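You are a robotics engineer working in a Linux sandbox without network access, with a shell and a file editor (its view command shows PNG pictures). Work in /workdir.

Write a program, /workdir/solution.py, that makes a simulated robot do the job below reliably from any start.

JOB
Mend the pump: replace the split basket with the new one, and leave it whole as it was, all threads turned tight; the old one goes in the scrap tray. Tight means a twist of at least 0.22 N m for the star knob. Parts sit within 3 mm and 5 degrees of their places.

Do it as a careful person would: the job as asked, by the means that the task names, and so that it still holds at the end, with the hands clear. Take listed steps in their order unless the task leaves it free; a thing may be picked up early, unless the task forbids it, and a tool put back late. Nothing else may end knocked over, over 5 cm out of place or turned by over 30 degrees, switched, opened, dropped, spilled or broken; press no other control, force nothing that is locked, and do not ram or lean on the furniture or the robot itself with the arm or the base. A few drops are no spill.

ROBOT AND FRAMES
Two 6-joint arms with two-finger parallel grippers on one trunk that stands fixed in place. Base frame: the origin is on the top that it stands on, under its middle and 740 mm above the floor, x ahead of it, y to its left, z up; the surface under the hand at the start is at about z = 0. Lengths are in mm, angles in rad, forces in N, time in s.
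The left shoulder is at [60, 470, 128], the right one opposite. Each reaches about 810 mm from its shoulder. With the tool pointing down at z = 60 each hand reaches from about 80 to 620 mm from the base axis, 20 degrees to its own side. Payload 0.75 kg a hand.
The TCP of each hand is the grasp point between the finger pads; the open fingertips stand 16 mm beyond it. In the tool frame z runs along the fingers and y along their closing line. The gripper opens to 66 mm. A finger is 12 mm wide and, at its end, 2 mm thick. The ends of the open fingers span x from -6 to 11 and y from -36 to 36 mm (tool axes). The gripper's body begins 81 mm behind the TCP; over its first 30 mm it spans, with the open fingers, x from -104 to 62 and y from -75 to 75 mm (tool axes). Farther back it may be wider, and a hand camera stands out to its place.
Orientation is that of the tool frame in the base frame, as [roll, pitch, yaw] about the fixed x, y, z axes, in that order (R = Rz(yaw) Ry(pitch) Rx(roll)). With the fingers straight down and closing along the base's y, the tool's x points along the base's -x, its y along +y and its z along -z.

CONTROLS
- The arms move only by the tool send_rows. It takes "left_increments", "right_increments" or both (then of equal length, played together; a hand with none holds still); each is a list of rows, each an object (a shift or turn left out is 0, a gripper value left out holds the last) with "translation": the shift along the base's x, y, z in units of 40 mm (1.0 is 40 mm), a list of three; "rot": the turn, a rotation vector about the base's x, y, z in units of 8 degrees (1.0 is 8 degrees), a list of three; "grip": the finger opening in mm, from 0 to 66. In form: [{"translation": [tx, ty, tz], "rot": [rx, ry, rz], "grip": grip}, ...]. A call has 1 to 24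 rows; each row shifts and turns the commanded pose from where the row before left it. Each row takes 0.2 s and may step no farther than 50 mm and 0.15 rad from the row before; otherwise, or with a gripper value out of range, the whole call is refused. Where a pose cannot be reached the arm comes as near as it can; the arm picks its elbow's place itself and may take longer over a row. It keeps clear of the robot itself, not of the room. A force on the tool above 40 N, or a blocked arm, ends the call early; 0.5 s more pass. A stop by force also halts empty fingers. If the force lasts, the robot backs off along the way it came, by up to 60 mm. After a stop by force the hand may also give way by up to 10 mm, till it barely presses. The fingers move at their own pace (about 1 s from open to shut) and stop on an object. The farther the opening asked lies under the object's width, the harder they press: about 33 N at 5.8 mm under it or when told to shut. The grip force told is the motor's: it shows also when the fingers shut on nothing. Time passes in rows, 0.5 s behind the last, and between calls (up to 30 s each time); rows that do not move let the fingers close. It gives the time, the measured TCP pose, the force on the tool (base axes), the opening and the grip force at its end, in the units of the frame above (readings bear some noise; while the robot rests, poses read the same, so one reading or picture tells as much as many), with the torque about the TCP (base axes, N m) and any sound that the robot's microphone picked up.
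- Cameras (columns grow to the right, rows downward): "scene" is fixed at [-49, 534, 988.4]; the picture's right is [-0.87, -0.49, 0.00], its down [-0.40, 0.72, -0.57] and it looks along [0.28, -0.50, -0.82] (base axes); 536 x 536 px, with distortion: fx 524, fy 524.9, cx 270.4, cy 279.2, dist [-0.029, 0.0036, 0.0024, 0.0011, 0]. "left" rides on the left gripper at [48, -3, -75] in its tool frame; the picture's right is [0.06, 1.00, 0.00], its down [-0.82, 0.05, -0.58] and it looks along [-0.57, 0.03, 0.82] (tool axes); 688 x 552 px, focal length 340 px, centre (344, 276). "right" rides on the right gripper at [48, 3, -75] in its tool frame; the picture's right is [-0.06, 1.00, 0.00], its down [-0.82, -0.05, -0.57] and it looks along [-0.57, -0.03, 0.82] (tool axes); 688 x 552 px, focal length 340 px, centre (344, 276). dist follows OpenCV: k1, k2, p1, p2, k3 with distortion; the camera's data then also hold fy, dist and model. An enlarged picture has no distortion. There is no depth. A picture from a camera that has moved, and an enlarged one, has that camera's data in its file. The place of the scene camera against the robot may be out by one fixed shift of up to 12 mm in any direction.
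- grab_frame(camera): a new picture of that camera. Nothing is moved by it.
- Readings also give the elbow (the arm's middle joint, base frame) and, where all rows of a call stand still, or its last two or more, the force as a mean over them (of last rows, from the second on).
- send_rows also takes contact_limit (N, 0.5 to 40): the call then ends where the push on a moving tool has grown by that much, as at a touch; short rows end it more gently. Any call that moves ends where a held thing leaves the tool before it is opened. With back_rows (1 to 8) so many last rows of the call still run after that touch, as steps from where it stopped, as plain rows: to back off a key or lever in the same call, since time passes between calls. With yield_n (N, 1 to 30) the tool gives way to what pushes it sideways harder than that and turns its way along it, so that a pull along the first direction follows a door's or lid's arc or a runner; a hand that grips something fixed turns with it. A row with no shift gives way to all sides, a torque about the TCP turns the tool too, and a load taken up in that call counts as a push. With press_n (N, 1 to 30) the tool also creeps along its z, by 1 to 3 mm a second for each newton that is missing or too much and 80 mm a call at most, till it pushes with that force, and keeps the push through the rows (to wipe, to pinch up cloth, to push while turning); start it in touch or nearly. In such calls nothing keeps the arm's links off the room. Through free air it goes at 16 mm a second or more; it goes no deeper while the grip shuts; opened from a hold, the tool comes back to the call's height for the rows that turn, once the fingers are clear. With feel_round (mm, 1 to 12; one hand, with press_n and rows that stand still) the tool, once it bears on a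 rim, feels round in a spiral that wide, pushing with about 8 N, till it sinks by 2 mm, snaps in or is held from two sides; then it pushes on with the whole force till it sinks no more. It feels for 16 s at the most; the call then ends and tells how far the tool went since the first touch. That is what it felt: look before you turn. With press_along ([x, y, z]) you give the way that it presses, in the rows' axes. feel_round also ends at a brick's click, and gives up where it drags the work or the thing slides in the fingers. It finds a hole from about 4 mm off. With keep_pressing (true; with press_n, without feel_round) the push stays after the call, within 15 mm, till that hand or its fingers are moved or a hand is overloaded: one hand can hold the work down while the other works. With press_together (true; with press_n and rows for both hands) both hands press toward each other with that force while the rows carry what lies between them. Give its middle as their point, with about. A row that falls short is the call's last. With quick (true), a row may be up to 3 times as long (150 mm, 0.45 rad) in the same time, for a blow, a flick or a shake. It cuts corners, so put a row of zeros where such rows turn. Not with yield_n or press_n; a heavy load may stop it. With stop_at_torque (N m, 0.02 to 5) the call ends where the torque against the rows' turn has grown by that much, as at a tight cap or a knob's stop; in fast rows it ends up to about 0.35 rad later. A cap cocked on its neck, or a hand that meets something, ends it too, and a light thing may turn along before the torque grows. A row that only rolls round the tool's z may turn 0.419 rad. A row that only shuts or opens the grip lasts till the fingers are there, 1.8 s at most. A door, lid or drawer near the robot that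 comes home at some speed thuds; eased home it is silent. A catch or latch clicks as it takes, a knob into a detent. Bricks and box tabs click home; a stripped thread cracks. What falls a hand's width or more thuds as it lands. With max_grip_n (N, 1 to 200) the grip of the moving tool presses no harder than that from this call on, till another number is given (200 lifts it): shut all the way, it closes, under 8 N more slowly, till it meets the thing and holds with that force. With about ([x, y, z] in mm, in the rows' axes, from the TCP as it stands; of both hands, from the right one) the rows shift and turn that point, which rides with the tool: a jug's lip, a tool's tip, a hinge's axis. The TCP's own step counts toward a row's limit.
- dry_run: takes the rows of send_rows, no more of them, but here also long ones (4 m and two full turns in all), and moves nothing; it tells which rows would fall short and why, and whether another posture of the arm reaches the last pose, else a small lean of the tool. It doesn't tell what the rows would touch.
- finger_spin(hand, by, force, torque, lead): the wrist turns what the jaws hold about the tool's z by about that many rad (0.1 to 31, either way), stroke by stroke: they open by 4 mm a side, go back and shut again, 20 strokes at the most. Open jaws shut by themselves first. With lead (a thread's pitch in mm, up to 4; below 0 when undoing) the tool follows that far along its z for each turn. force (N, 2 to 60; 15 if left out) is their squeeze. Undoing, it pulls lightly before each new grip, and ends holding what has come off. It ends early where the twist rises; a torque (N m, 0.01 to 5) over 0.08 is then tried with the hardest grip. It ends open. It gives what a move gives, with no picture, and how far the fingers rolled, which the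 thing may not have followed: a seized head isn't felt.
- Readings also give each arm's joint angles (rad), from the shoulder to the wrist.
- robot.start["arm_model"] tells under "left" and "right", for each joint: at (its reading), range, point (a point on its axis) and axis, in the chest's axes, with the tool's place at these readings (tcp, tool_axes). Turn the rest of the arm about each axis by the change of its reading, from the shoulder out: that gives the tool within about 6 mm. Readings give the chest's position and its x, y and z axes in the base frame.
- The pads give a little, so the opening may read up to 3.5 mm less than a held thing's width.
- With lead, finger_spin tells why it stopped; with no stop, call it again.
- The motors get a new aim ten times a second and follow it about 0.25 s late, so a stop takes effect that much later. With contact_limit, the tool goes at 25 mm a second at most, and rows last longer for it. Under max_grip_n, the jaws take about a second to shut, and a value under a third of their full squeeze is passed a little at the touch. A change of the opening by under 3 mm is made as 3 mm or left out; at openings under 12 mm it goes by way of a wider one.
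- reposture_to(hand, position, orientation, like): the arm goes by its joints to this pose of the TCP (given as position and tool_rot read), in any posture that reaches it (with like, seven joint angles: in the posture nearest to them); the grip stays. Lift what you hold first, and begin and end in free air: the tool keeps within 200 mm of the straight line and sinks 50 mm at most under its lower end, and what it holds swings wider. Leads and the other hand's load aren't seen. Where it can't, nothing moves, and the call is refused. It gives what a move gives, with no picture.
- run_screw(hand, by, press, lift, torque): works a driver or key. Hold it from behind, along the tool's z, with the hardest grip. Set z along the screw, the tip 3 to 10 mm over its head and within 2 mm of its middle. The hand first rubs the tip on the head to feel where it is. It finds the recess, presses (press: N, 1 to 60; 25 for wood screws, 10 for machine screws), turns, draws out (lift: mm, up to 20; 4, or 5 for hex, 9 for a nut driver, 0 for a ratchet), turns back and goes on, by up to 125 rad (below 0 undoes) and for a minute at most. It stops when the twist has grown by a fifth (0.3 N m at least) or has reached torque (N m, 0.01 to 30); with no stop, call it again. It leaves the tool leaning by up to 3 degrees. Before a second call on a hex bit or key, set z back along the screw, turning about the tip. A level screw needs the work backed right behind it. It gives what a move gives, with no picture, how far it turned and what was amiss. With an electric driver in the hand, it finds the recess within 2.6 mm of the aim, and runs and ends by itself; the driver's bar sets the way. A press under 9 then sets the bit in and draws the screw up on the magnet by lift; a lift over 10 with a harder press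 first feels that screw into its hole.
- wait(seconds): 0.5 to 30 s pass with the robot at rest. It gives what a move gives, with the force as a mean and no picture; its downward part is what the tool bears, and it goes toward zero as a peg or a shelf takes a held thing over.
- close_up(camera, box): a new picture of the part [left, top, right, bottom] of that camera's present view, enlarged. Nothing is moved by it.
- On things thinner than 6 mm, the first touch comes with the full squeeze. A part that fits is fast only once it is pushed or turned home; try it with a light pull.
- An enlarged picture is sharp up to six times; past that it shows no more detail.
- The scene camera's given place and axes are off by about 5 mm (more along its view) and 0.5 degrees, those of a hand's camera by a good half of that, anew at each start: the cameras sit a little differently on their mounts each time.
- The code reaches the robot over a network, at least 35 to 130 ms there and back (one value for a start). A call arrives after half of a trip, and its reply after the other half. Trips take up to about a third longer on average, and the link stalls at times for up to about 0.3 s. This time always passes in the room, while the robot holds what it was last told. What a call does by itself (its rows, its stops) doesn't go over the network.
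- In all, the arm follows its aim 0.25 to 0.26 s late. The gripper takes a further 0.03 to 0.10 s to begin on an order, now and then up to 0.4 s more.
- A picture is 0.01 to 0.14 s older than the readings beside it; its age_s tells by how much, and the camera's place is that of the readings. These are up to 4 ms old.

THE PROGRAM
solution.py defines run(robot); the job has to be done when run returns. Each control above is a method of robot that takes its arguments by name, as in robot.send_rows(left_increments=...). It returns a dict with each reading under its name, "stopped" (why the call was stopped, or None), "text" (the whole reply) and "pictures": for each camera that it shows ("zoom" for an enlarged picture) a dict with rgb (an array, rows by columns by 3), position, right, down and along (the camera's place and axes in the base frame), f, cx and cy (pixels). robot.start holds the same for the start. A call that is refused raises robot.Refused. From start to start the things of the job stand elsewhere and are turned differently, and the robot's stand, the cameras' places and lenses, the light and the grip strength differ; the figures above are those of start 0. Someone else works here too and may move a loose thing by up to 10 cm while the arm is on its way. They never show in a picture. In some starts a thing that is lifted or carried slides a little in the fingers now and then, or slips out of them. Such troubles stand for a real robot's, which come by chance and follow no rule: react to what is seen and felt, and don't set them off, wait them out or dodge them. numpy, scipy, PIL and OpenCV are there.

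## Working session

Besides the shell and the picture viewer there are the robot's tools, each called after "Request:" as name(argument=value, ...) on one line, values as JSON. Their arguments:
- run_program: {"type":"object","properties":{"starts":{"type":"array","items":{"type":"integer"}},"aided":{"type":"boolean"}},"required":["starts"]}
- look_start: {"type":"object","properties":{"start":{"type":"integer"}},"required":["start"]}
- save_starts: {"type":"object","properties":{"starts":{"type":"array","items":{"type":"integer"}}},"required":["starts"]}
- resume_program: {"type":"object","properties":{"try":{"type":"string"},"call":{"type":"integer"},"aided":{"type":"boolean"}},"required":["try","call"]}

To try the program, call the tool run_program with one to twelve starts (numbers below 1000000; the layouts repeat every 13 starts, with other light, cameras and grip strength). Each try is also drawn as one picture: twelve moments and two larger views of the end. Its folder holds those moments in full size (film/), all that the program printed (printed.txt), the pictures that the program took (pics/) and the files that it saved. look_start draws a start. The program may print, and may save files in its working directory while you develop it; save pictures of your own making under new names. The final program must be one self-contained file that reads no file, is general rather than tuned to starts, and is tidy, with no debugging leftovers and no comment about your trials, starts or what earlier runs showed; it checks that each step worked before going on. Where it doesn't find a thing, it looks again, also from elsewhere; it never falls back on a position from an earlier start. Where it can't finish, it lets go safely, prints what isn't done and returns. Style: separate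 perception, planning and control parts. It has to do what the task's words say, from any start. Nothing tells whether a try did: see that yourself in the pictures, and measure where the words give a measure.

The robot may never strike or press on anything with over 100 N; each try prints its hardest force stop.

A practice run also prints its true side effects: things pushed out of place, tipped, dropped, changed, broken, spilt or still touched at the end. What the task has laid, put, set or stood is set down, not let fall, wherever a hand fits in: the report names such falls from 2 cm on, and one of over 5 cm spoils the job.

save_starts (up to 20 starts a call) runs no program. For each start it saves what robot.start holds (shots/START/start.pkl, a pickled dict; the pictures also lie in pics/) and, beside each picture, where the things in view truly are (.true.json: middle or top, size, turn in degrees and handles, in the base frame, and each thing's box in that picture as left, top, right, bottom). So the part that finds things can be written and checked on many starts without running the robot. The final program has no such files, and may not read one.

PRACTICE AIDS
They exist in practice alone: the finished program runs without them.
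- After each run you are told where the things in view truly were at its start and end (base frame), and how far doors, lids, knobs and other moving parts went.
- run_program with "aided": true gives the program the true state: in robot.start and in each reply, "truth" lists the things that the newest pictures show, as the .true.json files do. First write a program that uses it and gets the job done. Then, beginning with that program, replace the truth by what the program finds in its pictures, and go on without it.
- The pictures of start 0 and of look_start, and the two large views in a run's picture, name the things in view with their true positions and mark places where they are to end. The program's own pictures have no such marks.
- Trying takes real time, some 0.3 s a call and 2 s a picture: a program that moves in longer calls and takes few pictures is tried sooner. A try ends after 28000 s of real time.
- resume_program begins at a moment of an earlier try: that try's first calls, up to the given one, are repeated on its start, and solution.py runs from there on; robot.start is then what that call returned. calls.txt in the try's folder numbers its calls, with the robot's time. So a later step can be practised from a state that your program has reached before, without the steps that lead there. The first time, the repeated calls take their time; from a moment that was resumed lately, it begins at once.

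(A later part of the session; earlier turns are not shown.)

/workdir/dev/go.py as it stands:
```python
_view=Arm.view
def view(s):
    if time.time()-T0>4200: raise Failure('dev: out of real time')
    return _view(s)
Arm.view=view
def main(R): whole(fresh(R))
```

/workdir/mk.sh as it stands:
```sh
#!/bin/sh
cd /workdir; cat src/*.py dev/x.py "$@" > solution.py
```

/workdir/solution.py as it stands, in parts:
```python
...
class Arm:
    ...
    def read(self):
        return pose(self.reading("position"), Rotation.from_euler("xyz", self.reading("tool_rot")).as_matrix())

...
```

Request:
run_program(starts=[153,154,155,156,157,158,159,160,161,162,163,164])

```text
start 153: the program ran to its end; ended at 1197 s after 586 calls; force stops 0; side effects: none; picture: runs/035_start153/film.png
truly, at the start (base frame, mm): pool pump middle [237.0, -148.0, 117.0], turned -63.0 degrees; new basket middle [296.0, -483.0, 64.0], turned -90.0 degrees; strainer lid middle [204.0, -83.0, 184.0], turned -63.0 degrees; clamp bar middle [204.0, -83.0, 216.0], turned 27.0 degrees; star knob middle [129.0, -121.0, 237.0], turned -63.0 degrees; star knob middle [280.0, -46.0, 237.0], turned -63.0 degrees; split basket middle [204.0, -83.0, 117.0], turned -63.0 degrees; scrap tray top [400.0, 185.0, 4.0], turned -90.0 degrees; garden sliding door middle [567.0, 763.0, 394.0], slid to 1250.0 (shut 0.0, open 1250.0); scrap tray middle [400.0, 185.0, 18.0], turned -90.0 degrees; leaflet middle [624.0, 262.0, 133.0], turned -86.0 degrees
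truly, at the end (base frame, mm): pool pump middle [236.0, -149.0, 117.0], turned -63.0 degrees; new basket middle [202.0, -84.0, 117.0], turned 120.0 degrees; strainer lid middle [204.0, -84.0, 184.0], turned -59.0 degrees; clamp bar middle [202.0, -84.0, 216.0], turned 26.0 degrees; star knob middle [128.0, -122.0, 237.0], turned -41.0 degrees; star knob middle [278.0, -46.0, 237.0], turned -98.0 degrees; split basket middle [398.0, 183.0, 68.0], turned -11.0 degrees; scrap tray top [400.0, 185.0, 4.0], turned -90.0 degrees; garden sliding door middle [567.0, 763.0, 394.0], slid to 1250.0 (shut 0.0, open 1250.0); scrap tray middle [400.0, 185.0, 18.0], turned -90.0 degrees
truly, parts that move: garden sliding door slides from 0 (shut) to 1250 (open) mm: 1250 at the start, 1250 to 1250 on the way, 1250 at the end
While bringing the new basket to the seat: the new basket is not where it was.

start 154: the program ran to its end; ended at 1089 s after 544 calls; force stops 0; side effects: none; picture: runs/035_start154/film.png
truly, at the start (base frame, mm): pool pump middle [250.0, 153.0, 117.0], turned 135.0 degrees; new basket middle [-44.0, 135.0, 64.0], turned -27.0 degrees; strainer lid middle [302.0, 102.0, 184.0], turned 135.0 degrees; clamp bar middle [302.0, 102.0, 216.0], turned -135.0 degrees; star knob middle [361.0, 161.0, 237.0], turned 135.0 degrees; star knob middle [243.0, 42.0, 237.0], turned 135.0 degrees; split basket middle [302.0, 102.0, 117.0], turned 135.0 degrees; scrap tray top [0.0, -185.0, 4.0], turned 90.0 degrees
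truly, at the end (base frame, mm): pool pump middle [249.0, 153.0, 117.0], turned 135.0 degrees; new basket middle [302.0, 101.0, 117.0], turned -45.0 degrees; strainer lid middle [301.0, 103.0, 184.0], turned 133.0 degrees; clamp bar middle [302.0, 102.0, 216.0], turned -135.0 degrees; star knob middle [360.0, 162.0, 237.0], turned 132.0 degrees; star knob middle [242.0, 42.0, 237.0], turned -144.0 degrees; split basket middle [-3.0, -187.0, 68.0], turned 42.0 degrees; scrap tray top [0.0, -185.0, 4.0], turned 90.0 degrees

start 155: the program ran to its end; ended at 1129 s after 587 calls; force stops 0; side effects: none; picture: runs/035_start155/film.png
truly, at the start (base frame, mm): pool pump middle [179.0, 60.0, 117.0], turned -83.0 degrees; new basket middle [376.0, -27.0, 64.0], turned 12.0 degrees; strainer lid middle [170.0, 132.0, 184.0], turned -83.0 degrees; clamp bar middle [170.0, 132.0, 216.0], turned 7.0 degrees; star knob middle [87.0, 122.0, 237.0], turned -83.0 degrees; star knob middle [253.0, 142.0, 237.0], turned -83.0 degrees; split basket middle [170.0, 132.0, 117.0], turned -83.0 degrees; scrap tray top [400.0, 285.0, 4.0], turned -90.0 degrees; scrap tray middle [400.0, 285.0, 18.0], turned -90.0 degrees
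truly, at the end (base frame, mm): pool pump middle [179.0, 60.0, 117.0], turned -83.0 degrees; new basket middle [171.0, 132.0, 117.0], turned 96.0 degrees; strainer lid middle [171.0, 132.0, 184.0], turned -83.0 degrees; clamp bar middle [171.0, 132.0, 216.0], turned -174.0 degrees; star knob middle [87.0, 123.0, 237.0], turned 176.0 degrees; star knob middle [254.0, 142.0, 237.0], turned -74.0 degrees; split basket middle [400.0, 286.0, 68.0], turned -88.0 degrees; scrap tray middle [400.0, 285.0, 18.0], turned -90.0 degrees; leaflet middle [650.0, 365.0, 133.0], turned -85.0 degrees
truly, parts that move: garden sliding door slides from 0 (shut) to 1250 (open) mm: 1250 at the start, 1250 to 1250 on the way, 1250 at the end
While bringing the clamp bar to the seat: the clamp bar is not where it was.

start 156: the program ran to its end; ended at 1484 s after 619 calls; force stops 0; side effects: none; picture: runs/035_start156/film.png
truly, at the start (base frame, mm): pool pump middle [240.0, -79.0, 117.0], turned -102.0 degrees; new basket middle [305.0, -381.0, 64.0], turned -6.0 degrees; strainer lid middle [255.0, -8.0, 184.0], turned -102.0 degrees; clamp bar middle [255.0, -8.0, 216.0], turned -12.0 degrees; star knob middle [173.0, 10.0, 237.0], turned -102.0 degrees; star knob middle [337.0, -25.0, 237.0], turned -102.0 degrees; split basket middle [255.0, -8.0, 117.0], turned -102.0 degrees; scrap tray top [300.0, 235.0, 4.0], turned -90.0 degrees; garden sliding door middle [467.0, 813.0, 394.0], slid to 1250.0 (shut 0.0, open 1250.0); scrap tray middle [300.0, 235.0, 18.0], turned -90.0 degrees; leaflet middle [529.0, 191.0, 133.0], turned -92.0 degrees
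truly, at the end (base frame, mm): pool pump middle [240.0, -79.0, 117.0], turned -103.0 degrees; new basket middle [255.0, -7.0, 117.0], turned 77.0 degrees; strainer lid middle [256.0, -7.0, 184.0], turned -103.0 degrees; clamp bar middle [255.0, -6.0, 216.0], turned -13.0 degrees; star knob middle [174.0, 11.0, 237.0], turned -77.0 degrees; star knob middle [338.0, -26.0, 237.0], turned -71.0 degrees; split basket middle [303.0, 236.0, 68.0], turned -44.0 degrees; scrap tray middle [300.0, 235.0, 18.0], turned -90.0 degrees; leaflet middle [529.0, 191.0, 133.0], turned -92.0 degrees
truly, parts that move: garden sliding door slides from 0 (shut) to 1250 (open) mm: 1250 at the start, 1250 to 1250 on the way, 1250 at the end

start 157: the program ran to its end; ended at 1579 s after 780 calls; force stops 0; side effects: none; picture: runs/035_start157/film.png
truly, at the start (base frame, mm): pool pump middle [179.0, 27.0, 117.0], turned -92.0 degrees; new basket middle [367.0, -331.0, 64.0], turned -114.0 degrees; strainer lid middle [183.0, 100.0, 184.0], turned -92.0 degrees; clamp bar middle [183.0, 100.0, 216.0], turned -2.0 degrees; star knob middle [99.0, 103.0, 237.0], turned -92.0 degrees; star knob middle [266.0, 96.0, 237.0], turned -92.0 degrees; split basket middle [183.0, 100.0, 117.0], turned -92.0 degrees; scrap tray top [420.0, -12.0, 4.0], turned 120.0 degrees
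truly, at the end (base frame, mm): pool pump middle [180.0, 27.0, 117.0], turned -93.0 degrees; new basket middle [184.0, 100.0, 117.0], turned -89.0 degrees; strainer lid middle [183.0, 99.0, 184.0], turned -93.0 degrees; clamp bar middle [183.0, 101.0, 216.0], turned 177.0 degrees; star knob middle [267.0, 96.0, 237.0], turned 122.0 degrees; star knob middle [99.0, 104.0, 237.0], turned -63.0 degrees; split basket middle [417.0, -12.0, 68.0], turned -54.0 degrees; scrap tray top [420.0, -12.0, 4.0], turned 120.0 degrees; garden sliding door middle [567.0, 763.0, 394.0], slid to 1250.0 (shut 0.0, open 1250.0)
truly, parts that move: garden sliding door slides from 0 (shut) to 1250 (open) mm: 1250 at the start, 1250 to 1250 on the way, 1250 at the end
While bringing the new basket to the seat: the new basket is not where it was.
While bringing the new basket to the seat: stopped in row 7 (right hand): the held thing left the tool; the commanded pose is now the measured one.
While bringing the clamp bar to the seat: stopped in row 5 (left hand): the held thing left the tool; the commanded pose is now the measured one.

start 158: the program ran to its end; ended at 836 s after 249 calls; force stops 0; side effects: pump knob on the floor; picture: runs/035_start158/film.png
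truly, at the start (base frame, mm): pool pump middle [328.0, -125.0, 117.0], turned -146.0 degrees; new basket middle [264.0, -365.0, 64.0], turned 88.0 degrees; strainer lid middle [388.0, -84.0, 184.0], turned -146.0 degrees; clamp bar middle [388.0, -84.0, 216.0], turned -56.0 degrees; star knob middle [341.0, -14.0, 237.0], turned -146.0 degrees; star knob middle [436.0, -153.0, 237.0], turned -146.0 degrees; split basket middle [388.0, -84.0, 117.0], turned -146.0 degrees; scrap tray top [400.0, 185.0, 4.0], turned -90.0 degrees; garden sliding door middle [567.0, 763.0, 394.0], slid to 1250.0 (shut 0.0, open 1250.0); leaflet middle [612.0, 310.0, 133.0], turned -91.0 degrees; scrap tray middle [400.0, 185.0, 18.0], turned -90.0 degrees
truly, at the end (base frame, mm): pool pump middle [328.0, -125.0, 117.0], turned -146.0 degrees; new basket middle [264.0, -365.0, 64.0], turned 88.0 degrees; strainer lid middle [389.0, -84.0, 184.0], turned -146.0 degrees; clamp bar middle [389.0, -84.0, 216.0], turned -56.0 degrees; star knob middle [415.0, -280.0, 15.0], turned -108.0 degrees; split basket middle [389.0, -84.0, 117.0], turned -146.0 degrees; scrap tray top [400.0, 185.0, 4.0], turned -90.0 degrees; garden sliding door middle [567.0, 763.0, 394.0], slid to 1250.0 (shut 0.0, open 1250.0); leaflet middle [612.0, 310.0, 133.0], turned -91.0 degrees
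truly, parts that move: garden sliding door slides from 0 (shut) to 1250 (open) mm: 1250 at the start, 1250 to 1250 on the way, 1250 at the end
While bringing the star knob to the table: the fingers missed the star knob.
Stopped: the star knob is nowhere to be seen.
Not done: star knob to the table; clamp bar to the table; strainer lid to the table; split basket to the tray; new basket to the seat; strainer lid to the seat; clamp bar to the seat; star knob to the seat; star knob to the seat.

start 159: the program ran to its end; ended at 1580 s after 737 calls; force stops 0; side effects: none; picture: runs/035_start159/film.png
truly, at the start (base frame, mm): pool pump middle [199.0, -110.0, 117.0], turned -98.0 degrees; new basket middle [459.0, -138.0, 64.0], turned 78.0 degrees; strainer lid middle [209.0, -38.0, 184.0], turned -98.0 degrees; clamp bar middle [209.0, -38.0, 216.0], turned -8.0 degrees; star knob middle [126.0, -27.0, 237.0], turned -98.0 degrees; star knob middle [292.0, -49.0, 237.0], turned -98.0 degrees; split basket middle [209.0, -38.0, 117.0], turned -98.0 degrees; scrap tray top [431.0, 130.0, 4.0], turned 73.0 degrees; leaflet middle [644.0, 360.0, 133.0], turned -91.0 degrees
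truly, at the end (base frame, mm): pool pump middle [199.0, -111.0, 117.0], turned -97.0 degrees; new basket middle [209.0, -37.0, 117.0], turned 83.0 degrees; strainer lid middle [208.0, -39.0, 184.0], turned -97.0 degrees; clamp bar middle [208.0, -38.0, 216.0], turned -8.0 degrees; star knob middle [125.0, -27.0, 237.0], turned -81.0 degrees; star knob middle [291.0, -49.0, 237.0], turned -89.0 degrees; split basket middle [433.0, 129.0, 68.0], turned -43.0 degrees; leaflet middle [644.0, 360.0, 133.0], turned -91.0 degrees
While bringing the clamp bar to the seat: stopped in row 7 (right hand): the held thing left the tool; the commanded pose is now the measured one.

start 160: the program ran to its end; ended at 1456 s after 624 calls; force stops 0; side effects: none; picture: runs/035_start160/film.png
truly, at the start (base frame, mm): pool pump middle [236.0, -118.0, 117.0], turned -82.0 degrees; new basket middle [340.0, -390.0, 64.0], turned -94.0 degrees; strainer lid middle [226.0, -46.0, 184.0], turned -82.0 degrees; clamp bar middle [226.0, -46.0, 216.0], turned 8.0 degrees; star knob middle [143.0, -57.0, 237.0], turned -82.0 degrees; star knob middle [310.0, -35.0, 237.0], turned -82.0 degrees; split basket middle [226.0, -46.0, 117.0], turned -82.0 degrees; scrap tray top [400.0, 185.0, 4.0], turned -90.0 degrees; garden sliding door middle [567.0, 763.0, 394.0], slid to 1250.0 (shut 0.0, open 1250.0); leaflet middle [617.0, 316.0, 133.0], turned -88.0 degrees; scrap tray middle [400.0, 185.0, 18.0], turned -90.0 degrees
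truly, at the end (base frame, mm): pool pump middle [235.0, -118.0, 117.0], turned -82.0 degrees; new basket middle [225.0, -46.0, 117.0], turned 98.0 degrees; strainer lid middle [225.0, -46.0, 184.0], turned -82.0 degrees; clamp bar middle [224.0, -45.0, 216.0], turned 8.0 degrees; star knob middle [142.0, -58.0, 237.0], turned -127.0 degrees; star knob middle [308.0, -35.0, 237.0], turned -99.0 degrees; split basket middle [402.0, 187.0, 68.0], turned -41.0 degrees; garden sliding door middle [567.0, 763.0, 394.0], slid to 1250.0 (shut 0.0, open 1250.0); leaflet middle [617.0, 316.0, 133.0], turned -88.0 degrees
truly, parts that move: garden sliding door slides from 0 (shut) to 1250 (open) mm: 1250 at the start, 1250 to 1250 on the way, 1250 at the end

start 161: the program ran to its end; ended at 1406 s after 614 calls; force stops 0; side effects: none; picture: runs/035_start161/film.png
truly, at the start (base frame, mm): pool pump middle [191.0, -97.0, 117.0], turned -85.0 degrees; new basket middle [431.0, -334.0, 64.0], turned -77.0 degrees; strainer lid middle [184.0, -24.0, 184.0], turned -85.0 degrees; clamp bar middle [184.0, -24.0, 216.0], turned 5.0 degrees; star knob middle [101.0, -32.0, 237.0], turned -85.0 degrees; star knob middle [268.0, -16.0, 237.0], turned -85.0 degrees; split basket middle [184.0, -24.0, 117.0], turned -85.0 degrees; scrap tray top [400.0, 185.0, 4.0], turned -90.0 degrees; garden sliding door middle [567.0, 763.0, 394.0], slid to 1250.0 (shut 0.0, open 1250.0); scrap tray middle [400.0, 185.0, 18.0], turned -90.0 degrees
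truly, at the end (base frame, mm): pool pump middle [190.0, -98.0, 117.0], turned -84.0 degrees; new basket middle [182.0, -26.0, 117.0], turned 101.0 degrees; strainer lid middle [182.0, -26.0, 184.0], turned -84.0 degrees; clamp bar middle [184.0, -25.0, 216.0], turned 5.0 degrees; star knob middle [99.0, -33.0, 237.0], turned -55.0 degrees; star knob middle [267.0, -17.0, 237.0], turned -86.0 degrees; split basket middle [402.0, 185.0, 68.0], turned -40.0 degrees; scrap tray top [400.0, 185.0, 4.0], turned -90.0 degrees; garden sliding door middle [567.0, 763.0, 394.0], slid to 1250.0 (shut 0.0, open 1250.0)
truly, parts that move: garden sliding door slides from 0 (shut) to 1250 (open) mm: 1250 at the start, 1250 to 1250 on the way, 1250 at the end

start 162: the program ran to its end; ended at 889 s after 395 calls; force stops 0; side effects: none; picture: runs/035_start162/film.png
truly, at the start (base frame, mm): pool pump middle [272.0, -103.0, 117.0], turned -85.0 degrees; new basket middle [339.0, -468.0, 64.0], turned -84.0 degrees; strainer lid middle [265.0, -30.0, 184.0], turned -85.0 degrees; clamp bar middle [265.0, -30.0, 216.0], turned 5.0 degrees; star knob middle [182.0, -38.0, 237.0], turned -85.0 degrees; star knob middle [349.0, -22.0, 237.0], turned -85.0 degrees; split basket middle [265.0, -30.0, 117.0], turned -85.0 degrees; scrap tray top [400.0, 185.0, 4.0], turned -90.0 degrees; garden sliding door middle [567.0, 763.0, 394.0], slid to 1250.0 (shut 0.0, open 1250.0); scrap tray middle [400.0, 185.0, 18.0], turned -90.0 degrees
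truly, at the end (base frame, mm): pool pump middle [272.0, -103.0, 117.0], turned -84.0 degrees; new basket middle [265.0, -29.0, 117.0], turned 96.0 degrees; strainer lid middle [265.0, -32.0, 184.0], turned -85.0 degrees; clamp bar middle [99.0, -142.0, 7.0], turned 85.0 degrees; star knob middle [480.0, -155.0, 15.0], turned -82.0 degrees; star knob middle [563.0, -478.0, 15.0], turned -87.0 degrees; split basket middle [398.0, 183.0, 68.0], turned -39.0 degrees; scrap tray top [400.0, 185.0, 4.0], turned -90.0 degrees; garden sliding door middle [567.0, 763.0, 394.0], slid to 1250.0 (shut 0.0, open 1250.0)
truly, parts that move: garden sliding door slides from 0 (shut) to 1250 (open) mm: 1250 at the start, 1250 to 1250 on the way, 1250 at the end
Stopped: no hand can bring the clamp bar to the seat.
Not done: clamp bar to the seat; star knob to the seat; star knob to the seat.

start 163: the program ran to its end; ended at 1027 s after 432 calls; force stops 0; side effects: none; picture: runs/035_start163/film.png
truly, at the start (base frame, mm): pool pump middle [278.0, -112.0, 117.0], turned -39.0 degrees; new basket middle [382.0, -446.0, 64.0], turned 80.0 degrees; strainer lid middle [222.0, -66.0, 184.0], turned -39.0 degrees; clamp bar middle [222.0, -66.0, 216.0], turned 51.0 degrees; star knob middle [169.0, -131.0, 237.0], turned -39.0 degrees; star knob middle [275.0, -1.0, 237.0], turned -39.0 degrees; split basket middle [222.0, -66.0, 117.0], turned -39.0 degrees; scrap tray top [400.0, 185.0, 4.0], turned -90.0 degrees; garden sliding door middle [567.0, 763.0, 394.0], slid to 1250.0 (shut 0.0, open 1250.0); scrap tray middle [400.0, 185.0, 18.0], turned -90.0 degrees
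truly, at the end (base frame, mm): pool pump middle [278.0, -112.0, 117.0], turned -39.0 degrees; new basket middle [222.0, -66.0, 117.0], turned -39.0 degrees; strainer lid middle [221.0, -66.0, 184.0], turned -33.0 degrees; clamp bar middle [221.0, -65.0, 216.0], turned 51.0 degrees; star knob middle [302.0, -336.0, 15.0], turned -41.0 degrees; split basket middle [400.0, 184.0, 68.0], turned -9.0 degrees; scrap tray top [400.0, 185.0, 4.0], turned -90.0 degrees; garden sliding door middle [567.0, 763.0, 394.0], slid to 1250.0 (shut 0.0, open 1250.0)
truly, parts that move: garden sliding door slides from 0 (shut) to 1250 (open) mm: 1250 at the start, 1250 to 1250 on the way, 1250 at the end
Stopped: no hand can bring the star knob to the seat.
Not done: star knob to the seat; star knob to the seat.

start 164: the program ran to its end; ended at 1959 s after 742 calls; force stops 0; side effects: none; picture: runs/035_start164/film.png
truly, at the start (base frame, mm): pool pump middle [261.0, -70.0, 117.0], turned -90.0 degrees; new basket middle [76.0, -212.0, 64.0], turned 17.0 degrees; strainer lid middle [261.0, 3.0, 184.0], turned -90.0 degrees; clamp bar middle [261.0, 3.0, 216.0], turned 0.0 degrees; star knob middle [177.0, 3.0, 237.0], turned -90.0 degrees; star knob middle [345.0, 3.0, 237.0], turned -90.0 degrees; split basket middle [261.0, 3.0, 117.0], turned -90.0 degrees; scrap tray top [250.0, 235.0, 4.0], turned -90.0 degrees; leaflet middle [463.0, 339.0, 133.0], turned -87.0 degrees; garden sliding door middle [417.0, 813.0, 394.0], slid to 1250.0 (shut 0.0, open 1250.0); scrap tray middle [250.0, 235.0, 18.0], turned -90.0 degrees
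truly, at the end (base frame, mm): pool pump middle [259.0, -71.0, 117.0], turned -89.0 degrees; new basket middle [257.0, 3.0, 117.0], turned -89.0 degrees; strainer lid middle [258.0, 3.0, 184.0], turned -88.0 degrees; clamp bar middle [257.0, 3.0, 216.0], turned 1.0 degrees; star knob middle [174.0, 1.0, 237.0], turned -74.0 degrees; star knob middle [342.0, 4.0, 237.0], turned -57.0 degrees; split basket middle [249.0, 236.0, 68.0], turned -51.0 degrees; leaflet middle [463.0, 339.0, 133.0], turned -87.0 degrees; scrap tray middle [250.0, 235.0, 18.0], turned -90.0 degrees
truly, parts that move: garden sliding door slides from 0 (shut) to 1250 (open) mm: 1250 at the start, 1250 to 1250 on the way, 1250 at the end
```

```bash
cd /workdir; ls runs/035_start158 runs/035_start158/pics | head -70; head -5 runs/035_start158/calls.txt | cut -c1-300; cat runs/035_start158/printed.txt
```

```text
runs/035_start158:
calls.txt
film
film.png
pics
printed.txt
solution.py

runs/035_start158/pics:
000_left.json
000_left.png
000_right.json
000_right.png
000_scene.json
000_scene.png
006_left.json
006_left.png
009_right.json
009_right.png
012_scene.json
012_scene.png
015_right.json
015_right.png
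019_left.json
019_left.png
022_scene.json
022_scene.png
023_scene.json
023_scene.png
025_right.json
025_right.png
028_scene.json
028_scene.png
030_left.json
030_left.png
033_scene.json
033_scene.png
034_left.json
034_left.png
036_scene.json
036_scene.png
037_left.json
037_left.png
039_scene.json
039_scene.png
040_right.json
040_right.png
042_scene.json
042_scene.png
043_right.json
043_right.png
044_scene.json
044_scene.png
046_right.json
046_right.png
050_right.json
050_right.png
078_right.json
078_right.png
099_right.json
099_right.png
120_right.json
120_right.png
143_right.json
143_right.png
145_scene.json
145_scene.png
146_right.json
146_right.png
156_right.json
1 0.9 s reposture_to
2 4.1 s send_rows
3 4.9 s reposture_to
4 6.9 s send_rows
5 7.0 s grab_frame
While bringing the star knob to the table: the fingers missed the star knob.
Stopped: the star knob is nowhere to be seen.
Not done: star knob to the table; clamp bar to the table; strainer lid to the table; split basket to the tray; new basket to the seat; strainer lid to the seat; clamp bar to the seat; star knob to the seat; star knob to the seat.
```

View /workdir/runs/035_start162/film.png

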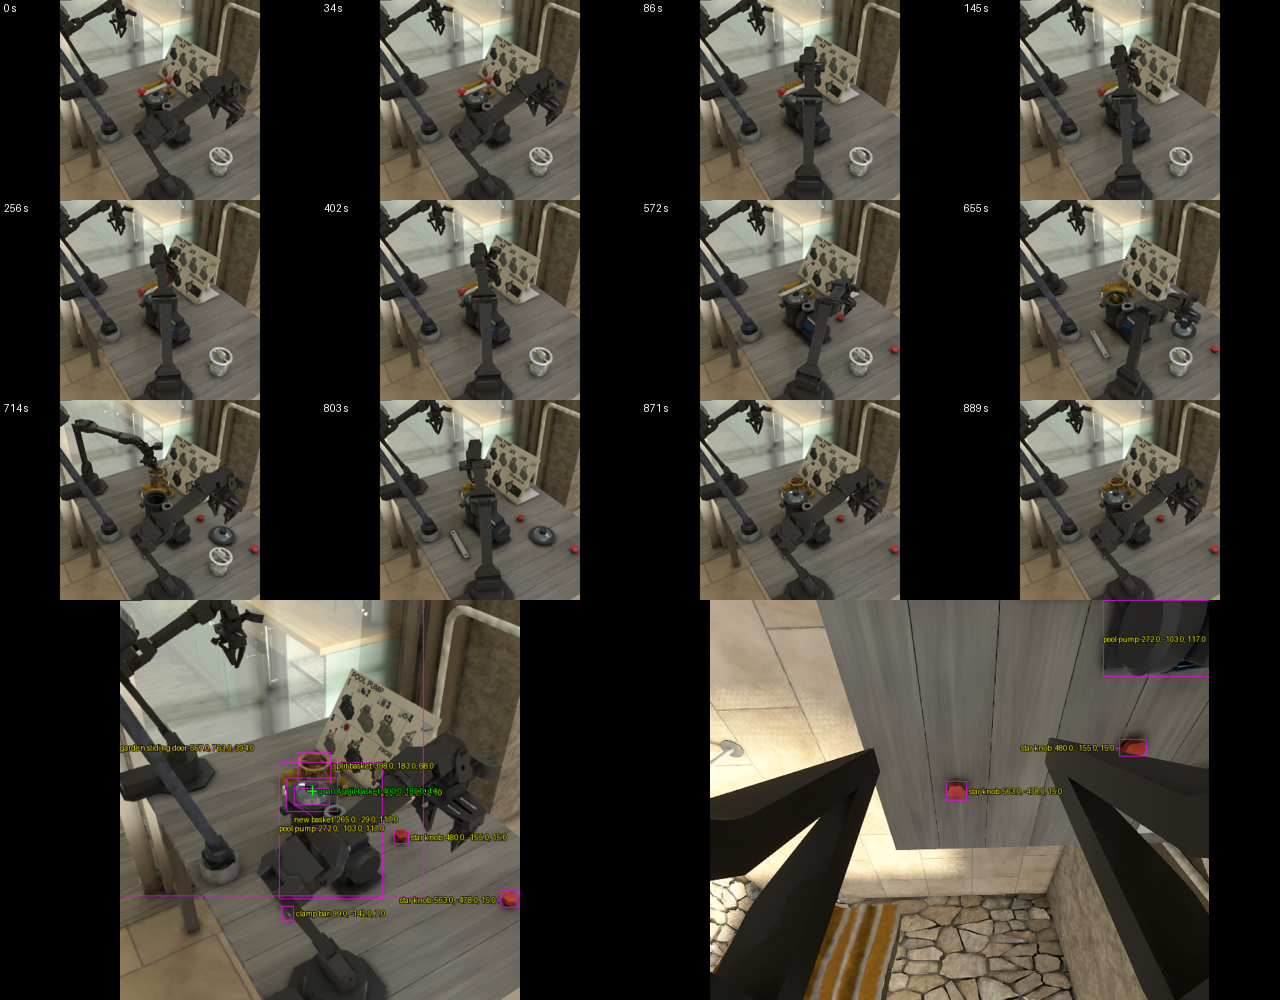

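View /workdir/runs/035_start163/film.png

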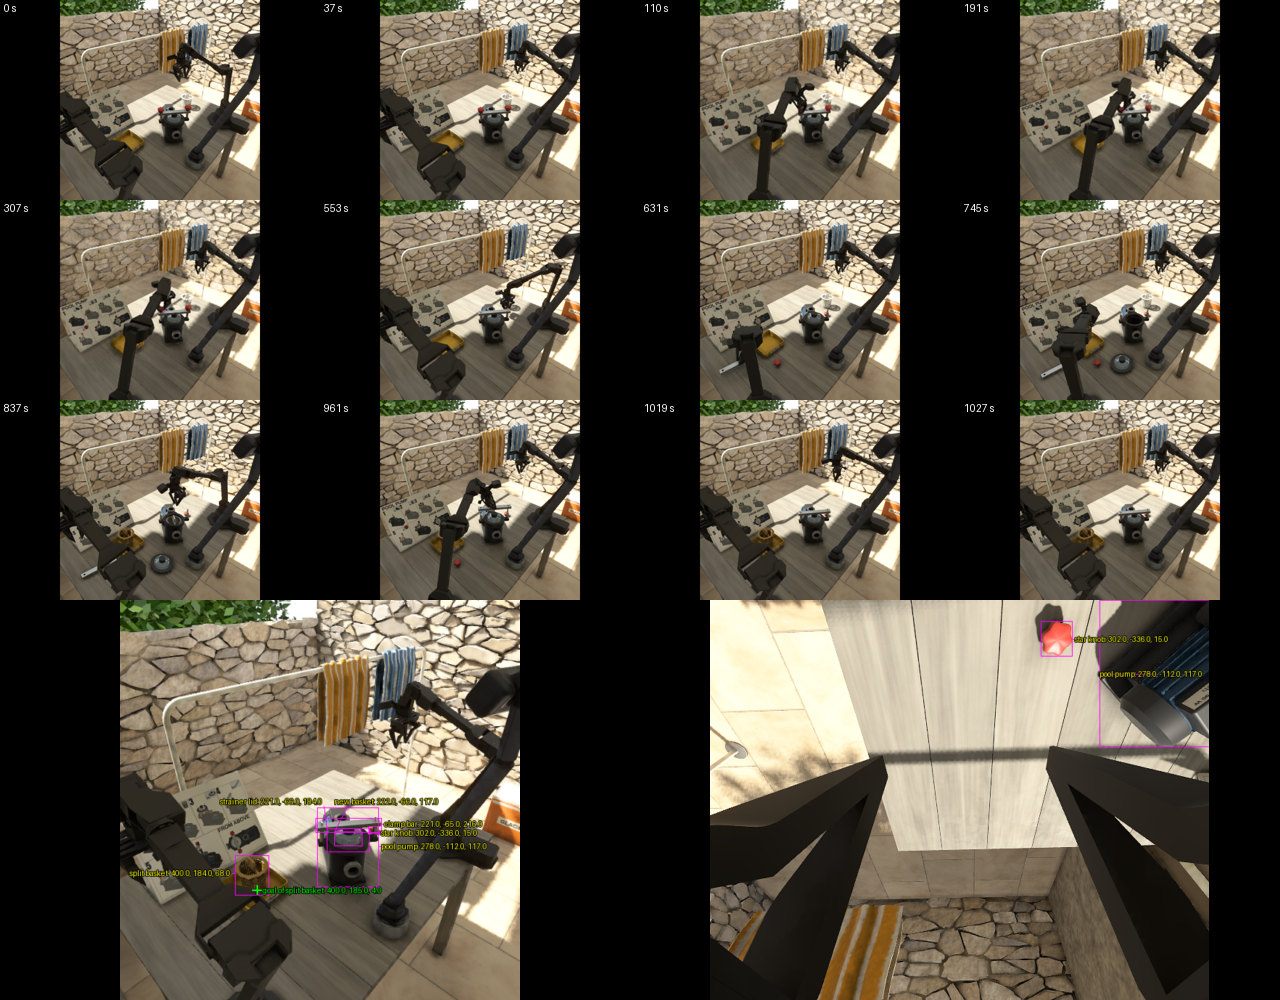

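```bash
cd /workdir; ls runs/035_start158/pics/*.png | sed 's/.*\///' | tr '\n' ' '; echo; sed -n '140,200p' runs/035_start158/calls.txt | awk '{printf "%s:%s:%s ", $1,$2,substr($4,1,4)}'; echo; for s in 162 163; do ls runs/035_start$s/pics/*.png | sed 's/.*\///' | tail -22 | tr '\n' ' '; echo; done; cat tools/mont.py
```

```text
000_left.png 000_right.png 000_scene.png 006_left.png 009_right.png 012_scene.png 015_right.png 019_left.png 022_scene.png 023_scene.png 025_right.png 028_scene.png 030_left.png 033_scene.png 034_left.png 036_scene.png 037_left.png 039_scene.png 040_right.png 042_scene.png 043_right.png 044_scene.png 046_right.png 050_right.png 078_right.png 099_right.png 120_right.png 143_right.png 145_scene.png 146_right.png 156_right.png 157_scene.png 159_right.png 162_right.png 186_right.png 207_right.png 227_right.png 248_right.png 250_right.png 252_scene.png 254_right.png 255_scene.png 258_left.png 261_right.png 262_scene.png 264_right.png 266_left.png 267_right.png 268_scene.png 270_left.png 273_right.png 274_scene.png 278_left.png 283_right.png 285_right.png 
140:418.3:send 141:419.9:send 142:421.4:send 143:427.0:send 144:431.6:send 145:437.0:send 146:441.6:send 147:447.4:send 148:452.0:send 149:453.5:send 150:459.2:send 151:463.8:send 152:469.2:send 153:473.9:send 154:473.9:grab 155:475.6:send 156:481.2:send 157:485.8:send 158:487.4:send 159:493.0:send 160:497.6:send 161:503.1:send 162:507.7:send 163:513.3:send 164:517.9:send 165:519.5:send 166:521.0:send 167:522.6:send 168:528.4:send 169:533.0:send 170:538.6:send 171:543.6:send 172:543.7:grab 173:545.4:send 174:546.9:send 175:552.5:send 176:557.1:send 177:558.7:send 178:564.3:send 179:568.9:send 180:574.4:send 181:579.2:send 182:580.8:send 183:586.6:send 184:591.4:send 185:592.9:send 186:598.5:send 187:603.1:send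 188:608.9:send 189:613.5:send 190:613.5:grab 191:619.2:send 192:624.0:send 193:625.6:send 194:631.4:send 195:636.1:send 196:641.9:send 197:646.5:send 198:651.9:send 199:656.5:send 200:662.1:send 
385_scene.png 387_right.png 389_right.png 392_right.png 398_right.png 400_scene.png 401_right.png 404_right.png 415_right.png 416_scene.png 419_scene.png 420_left.png 422_scene.png 423_left.png 425_scene.png 426_left.png 428_scene.png 429_right.png 431_scene.png 432_right.png 434_scene.png 435_right.png 
409_scene.png 411_left.png 413_left.png 416_left.png 424_left.png 429_scene.png 430_left.png 433_left.png 453_left.png 454_scene.png 456_scene.png 457_left.png 459_scene.png 460_left.png 462_scene.png 463_left.png 465_scene.png 466_right.png 468_scene.png 469_right.png 471_scene.png 472_right.png 
import sys
from PIL import Image
def mont(files,out,cols=3,scale=1.0):
    ims=[Image.open(f).convert('RGB') for f in files]
    ims=[i.resize((int(i.width*scale),int(i.height*scale)),Image.LANCZOS) for i in ims]
    w=max(i.width for i in ims);h=max(i.height for i in ims)
    rows=(len(ims)+cols-1)//cols
    W=Image.new('RGB',(w*min(cols,len(ims)),h*rows))
    for j,i in enumerate(ims): W.paste(i,((j%cols)*w,(j//cols)*h))
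    W.save(out)
if __name__=='__main__':
    mont(sys.argv[4:],sys.argv[1],int(sys.argv[2]),float(sys.argv[3]))
```

```bash
cd /workdir; ./mk.sh dev/go.py; python3 -c "import ast;ast.parse(open('solution.py').read())"; python3 tools/mont.py /tmp/a.png 3 0.62 runs/035_start158/pics/{162,186,207,227,248,250}_right.png; sed -n '200,222p' runs/035_start158/calls.txt | awk '{printf "%s:%s:%s ", $1,$2,substr($4,1,4)}'
```

```text
200:662.1:send 201:666.6:send 202:672.0:send 203:676.4:send 204:678.0:send 205:684.1:send 206:685.9:send 207:688.0:send 208:690.3:send 209:690.4:grab 210:692.5:send 211:692.6:grab 212:703.0:send 213:703.0:grab 214:711.1:send 215:711.1:grab 216:714.6:grab 217:722.4:send 218:725.1:send 219:725.2:grab 220:732.2:send 221:734.9:send 222:735.0:grab 
```

View /tmp/a.png

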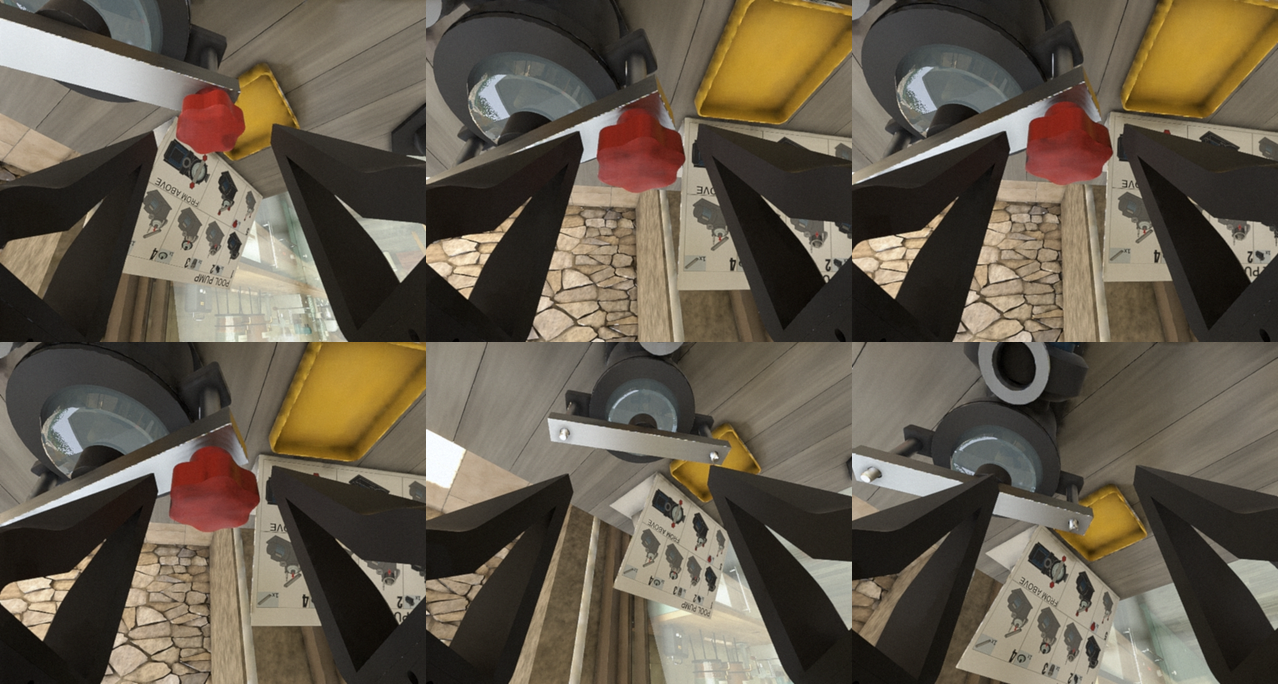

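Request:
run_program(starts=[158,162,163], aided=true)

```text
start 158: the program ran to its end; ended at 896 s after 281 calls; force stops 0; side effects: pump knob on the floor; picture: runs/036_start158/film.png
truly, at the start (base frame, mm): pool pump middle [328.0, -125.0, 117.0], turned -146.0 degrees; new basket middle [264.0, -365.0, 64.0], turned 88.0 degrees; strainer lid middle [388.0, -84.0, 184.0], turned -146.0 degrees; clamp bar middle [388.0, -84.0, 216.0], turned -56.0 degrees; star knob middle [341.0, -14.0, 237.0], turned -146.0 degrees; star knob middle [436.0, -153.0, 237.0], turned -146.0 degrees; split basket middle [388.0, -84.0, 117.0], turned -146.0 degrees; scrap tray top [400.0, 185.0, 4.0], turned -90.0 degrees; garden sliding door middle [567.0, 763.0, 394.0], slid to 1250.0 (shut 0.0, open 1250.0); leaflet middle [612.0, 310.0, 133.0], turned -91.0 degrees; scrap tray middle [400.0, 185.0, 18.0], turned -90.0 degrees
truly, at the end (base frame, mm): pool pump middle [328.0, -125.0, 117.0], turned -146.0 degrees; new basket middle [264.0, -365.0, 64.0], turned 88.0 degrees; strainer lid middle [389.0, -84.0, 184.0], turned -146.0 degrees; clamp bar middle [389.0, -84.0, 216.0], turned -55.0 degrees; star knob middle [1926.0, -933.0, -720.0], turned 12.0 degrees; star knob middle [412.0, -281.0, 15.0], turned -109.0 degrees; split basket middle [389.0, -84.0, 117.0], turned -146.0 degrees; scrap tray top [400.0, 185.0, 4.0], turned -90.0 degrees; garden sliding door middle [567.0, 763.0, 394.0], slid to 1250.0 (shut 0.0, open 1250.0); leaflet middle [612.0, 310.0, 133.0], turned -91.0 degrees
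truly, parts that move: garden sliding door slides from 0 (shut) to 1250 (open) mm: 1250 at the start, 1250 to 1250 on the way, 1250 at the end
While bringing the star knob to the table: the fingers missed the star knob.
FAILED the star knob is nowhere to be seen
real 943 steps left 9

start 162: the program ran to its end; ended at 901 s after 404 calls; force stops 0; side effects: none; picture: runs/036_start162/film.png
truly, at the start (base frame, mm): pool pump middle [272.0, -103.0, 117.0], turned -85.0 degrees; new basket middle [339.0, -468.0, 64.0], turned -84.0 degrees; strainer lid middle [265.0, -30.0, 184.0], turned -85.0 degrees; clamp bar middle [265.0, -30.0, 216.0], turned 5.0 degrees; star knob middle [182.0, -38.0, 237.0], turned -85.0 degrees; star knob middle [349.0, -22.0, 237.0], turned -85.0 degrees; split basket middle [265.0, -30.0, 117.0], turned -85.0 degrees; scrap tray top [400.0, 185.0, 4.0], turned -90.0 degrees; garden sliding door middle [567.0, 763.0, 394.0], slid to 1250.0 (shut 0.0, open 1250.0); scrap tray middle [400.0, 185.0, 18.0], turned -90.0 degrees
truly, at the end (base frame, mm): pool pump middle [273.0, -103.0, 117.0], turned -85.0 degrees; new basket middle [267.0, -30.0, 117.0], turned 95.0 degrees; strainer lid middle [266.0, -31.0, 184.0], turned -85.0 degrees; clamp bar middle [98.0, -141.0, 7.0], turned 85.0 degrees; star knob middle [562.0, -475.0, 15.0], turned -104.0 degrees; star knob middle [480.0, -158.0, 15.0], turned -24.0 degrees; split basket middle [399.0, 182.0, 68.0], turned -38.0 degrees; scrap tray top [400.0, 185.0, 4.0], turned -90.0 degrees; garden sliding door middle [567.0, 763.0, 394.0], slid to 1250.0 (shut 0.0, open 1250.0)
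truly, parts that move: garden sliding door slides from 0 (shut) to 1250 (open) mm: 1250 at the start, 1250 to 1250 on the way, 1250 at the end
FAILED no hand can bring the clamp bar to the seat
real 901 steps left 3

start 163: the program ran to its end; ended at 1620 s after 654 calls; force stops 0; side effects: none; picture: runs/036_start163/film.png
truly, at the start (base frame, mm): pool pump middle [278.0, -112.0, 117.0], turned -39.0 degrees; new basket middle [382.0, -446.0, 64.0], turned 80.0 degrees; strainer lid middle [222.0, -66.0, 184.0], turned -39.0 degrees; clamp bar middle [222.0, -66.0, 216.0], turned 51.0 degrees; star knob middle [169.0, -131.0, 237.0], turned -39.0 degrees; star knob middle [275.0, -1.0, 237.0], turned -39.0 degrees; split basket middle [222.0, -66.0, 117.0], turned -39.0 degrees; scrap tray top [400.0, 185.0, 4.0], turned -90.0 degrees; garden sliding door middle [567.0, 763.0, 394.0], slid to 1250.0 (shut 0.0, open 1250.0); scrap tray middle [400.0, 185.0, 18.0], turned -90.0 degrees
truly, at the end (base frame, mm): pool pump middle [278.0, -112.0, 117.0], turned -39.0 degrees; new basket middle [222.0, -66.0, 117.0], turned -39.0 degrees; strainer lid middle [222.0, -66.0, 184.0], turned -35.0 degrees; clamp bar middle [221.0, -65.0, 216.0], turned 51.0 degrees; star knob middle [168.0, -132.0, 237.0], turned 16.0 degrees; star knob middle [274.0, -1.0, 237.0], turned -47.0 degrees; split basket middle [400.0, 184.0, 68.0], turned -9.0 degrees; scrap tray top [400.0, 185.0, 4.0], turned -90.0 degrees
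truly, parts that move: garden sliding door slides from 0 (shut) to 1250 (open) mm: 1250 at the start, 1250 to 1250 on the way, 1250 at the end
real 1763 steps left 0
```

```bash
cd /workdir; n=$(grep -n "!! Mishap" runs/036_start158/notes.txt | head -1 | cut -d: -f1); sed -n "$((n-30)),$((n+2))p" runs/036_start158/notes.txt | cut -c1-190
```

```text
 200      settled p [345.2 -15.8 254.8] [ 1.2 -1.1  1.5  0.1 -0.   0.2] F [-2.8, -3.4, -3.0] tw -0.01 w 55.2 0.0
 201        WATCH star knob [341. -14. 237.] -> [341. -15. 243.] -64.0 0
 201      stroke -0.79 -> 1.57 False z228.0 p [345.6 -15.  259.4] [-0.4  1.   5.7 -0.1  0.1  0. ] F [-1.4, -1.5, -0.2] tw 0.04 w 38.1 8.0
 203      settled p [344.4 -13.8 253.3] [ 0.4  1.  -0.4 -0.3 -0.  -0.1] F [2.2, 5.5, 3.3] tw -0.02 w 55.2 0.1
 204      stroke -0.79 -> 1.57 False z228.3 p [345.4 -14.2 253.1] [-0.6  1.9 -0.9 -0.1 -0.4 -0. ] F [3.8, 7.4, 0.1] tw 0.02 w 38.1 8.5
 207      settled p [344.3 -14.8 253.8] [ 0.3 -0.1 -0.2 -0.1  0.3  0.2] F [1.7, 2.0, 1.4] tw 0.02 w 55.2 0.0
 208      stroke -0.79 -> 1.57 False z228.6 p [345.6 -15.  252. ] [-0.4  1.  -2.3 -0.9  0.   0. ] F [1.7, 5.8, 4.0] tw 0.00 w 38.1 9.4
 209      settled p [344.8 -15.1 253.2] [ 0.8 -0.4 -1.1 -0.1  0.8 -0. ] F [-2.4, -5.0, -3.5] tw 0.01 w 55.2 0.1
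 210      stroke -0.79 -> 1.57 False z228.9 p [345.5 -15.  254.3] [-0.5  1.  -0.3 -1.  -0.   0. ] F [1.4, 3.3, 1.1] tw -0.01 w 37.9 8.3
 214      settled p [344.8 -15.1 251.1] [ 0.8 -0.3 -3.5 -0.2  0.1  0.2] F [0.0, 0.6, -0.5] tw 0.01 w 55.0 0.1
 215      stroke -0.79 -> 1.57 False z229.2 p [345.8 -16.1 255.6] [-0.2 -0.   0.7 -0.1 -0.3 -0. ] F [-4.9, -2.2, -4.7] tw 0.02 w 38.1 8.3
 217       fit part 0.85/87 [-0.  -0.3 -0.8 -0.  -0.   1. ] pic 34
 217      star knob believed [345.6 -14.6 242.7 -62.2   0. ] true [([341.0, -15.0, 244.0], -63.0, 0), ([412.0, -281.0, 15.0], -109.0, 0)]
 217      pump true [([328.0, -125.0, 117.0], -146.0, 0)]
 219      settled p [344.  -15.9 257.3] [ 0.  -0.9  2.4  0.1 -0.1  0.1] F [-1.9, -3.7, -2.4] tw 0.01 w 55.2 0.0
 220      stroke -0.79 -> 1.57 False z229.5 p [345.7 -16.1 259.9] [-0.3  0.2  4.6  0.  -0.1  0. ] F [-1.3, 1.0, 0.9] tw 0.01 w 38.1 8.3
 222      settled p [344.9 -14.7 253.1] [ 0.9  0.3 -2.2  0.   0.3 -0.1] F [1.2, 1.6, 0.2] tw 0.01 w 55.2 0.0
 223      stroke -0.79 -> 1.57 False z229.9 p [345.5 -14.6 254.1] [-0.5  1.7 -1.5 -0.5 -0.   0. ] F [-3.4, -1.5, -4.2] tw 0.08 w 38.1 8.6
 225      settled p [344.4 -14.6 254. ] [ 0.5  0.4 -1.6 -0.2  0.3  0.2] F [-0.5, -0.3, -1.6] tw 0.05 w 55.2 0.0
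 226      stroke -0.79 -> 1.57 False z230.2 p [345.6 -14.2 253.8] [-0.4  2.1 -2.1 -0.6 -0.3 -0. ] F [-0.3, 2.1, 0.9] tw 0.07 w 38.1 9.0
 230      settled p [344.8 -16.3 257.7] [ 0.9 -1.2  1.8  0.3  0.2 -0.1] F [-1.5, -2.4, -1.2] tw -0.00 w 55.2 0.0
 231      stroke -0.79 -> 1.57 False z230.5 p [346.6 -15.5 258.9] [ 0.6  0.8  2.7 -0.5  0.4  0. ] F [0.6, 0.7, 5.3] tw -0.01 w 38.1 7.9
 234      settled p [343.8 -15.2 255. ] [-0.1 -0.2 -1.1  0.  -0.1 -0. ] F [-2.7, -4.0, -3.4] tw 0.02 w 55.2 0.0
 235      stroke -0.03 -> 0.81 False z230.5 p [345.3 -17.2 256.6] [ 0.6 -1.1  0.4 -0.  -0.2  0. ] F [-3.2, -4.3, -3.2] tw 0.05 w 38.1 8.6
 236       WATCH star knob [ 412. -281.   15.] -> [1960. -506. -720.] 150.0 90
 236          REPLY send_rows ['heard: thud, thud, thud, thud']
 237        WATCH star knob [1960. -506. -720.] -> [2256. -860. -720.] -168.0 90
 238        WATCH star knob [2256. -860. -720.] -> [2047. -906. -720.] 12.0 90
 238      settled p [343.7 -15.9 256.4] [-0.2 -0.8  0.2  0.   0.3  0.1] F [-1.1, -4.7, -3.4] tw 0.02 w 55.2 0.2
 239        WATCH star knob [2047. -906. -720.] -> [1926. -933. -720.] 12.0 90
 239       !! Mishap stroke the fingers missed the star knob
 239   # EMPTY HAND
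 241   # TRACK star knob
```

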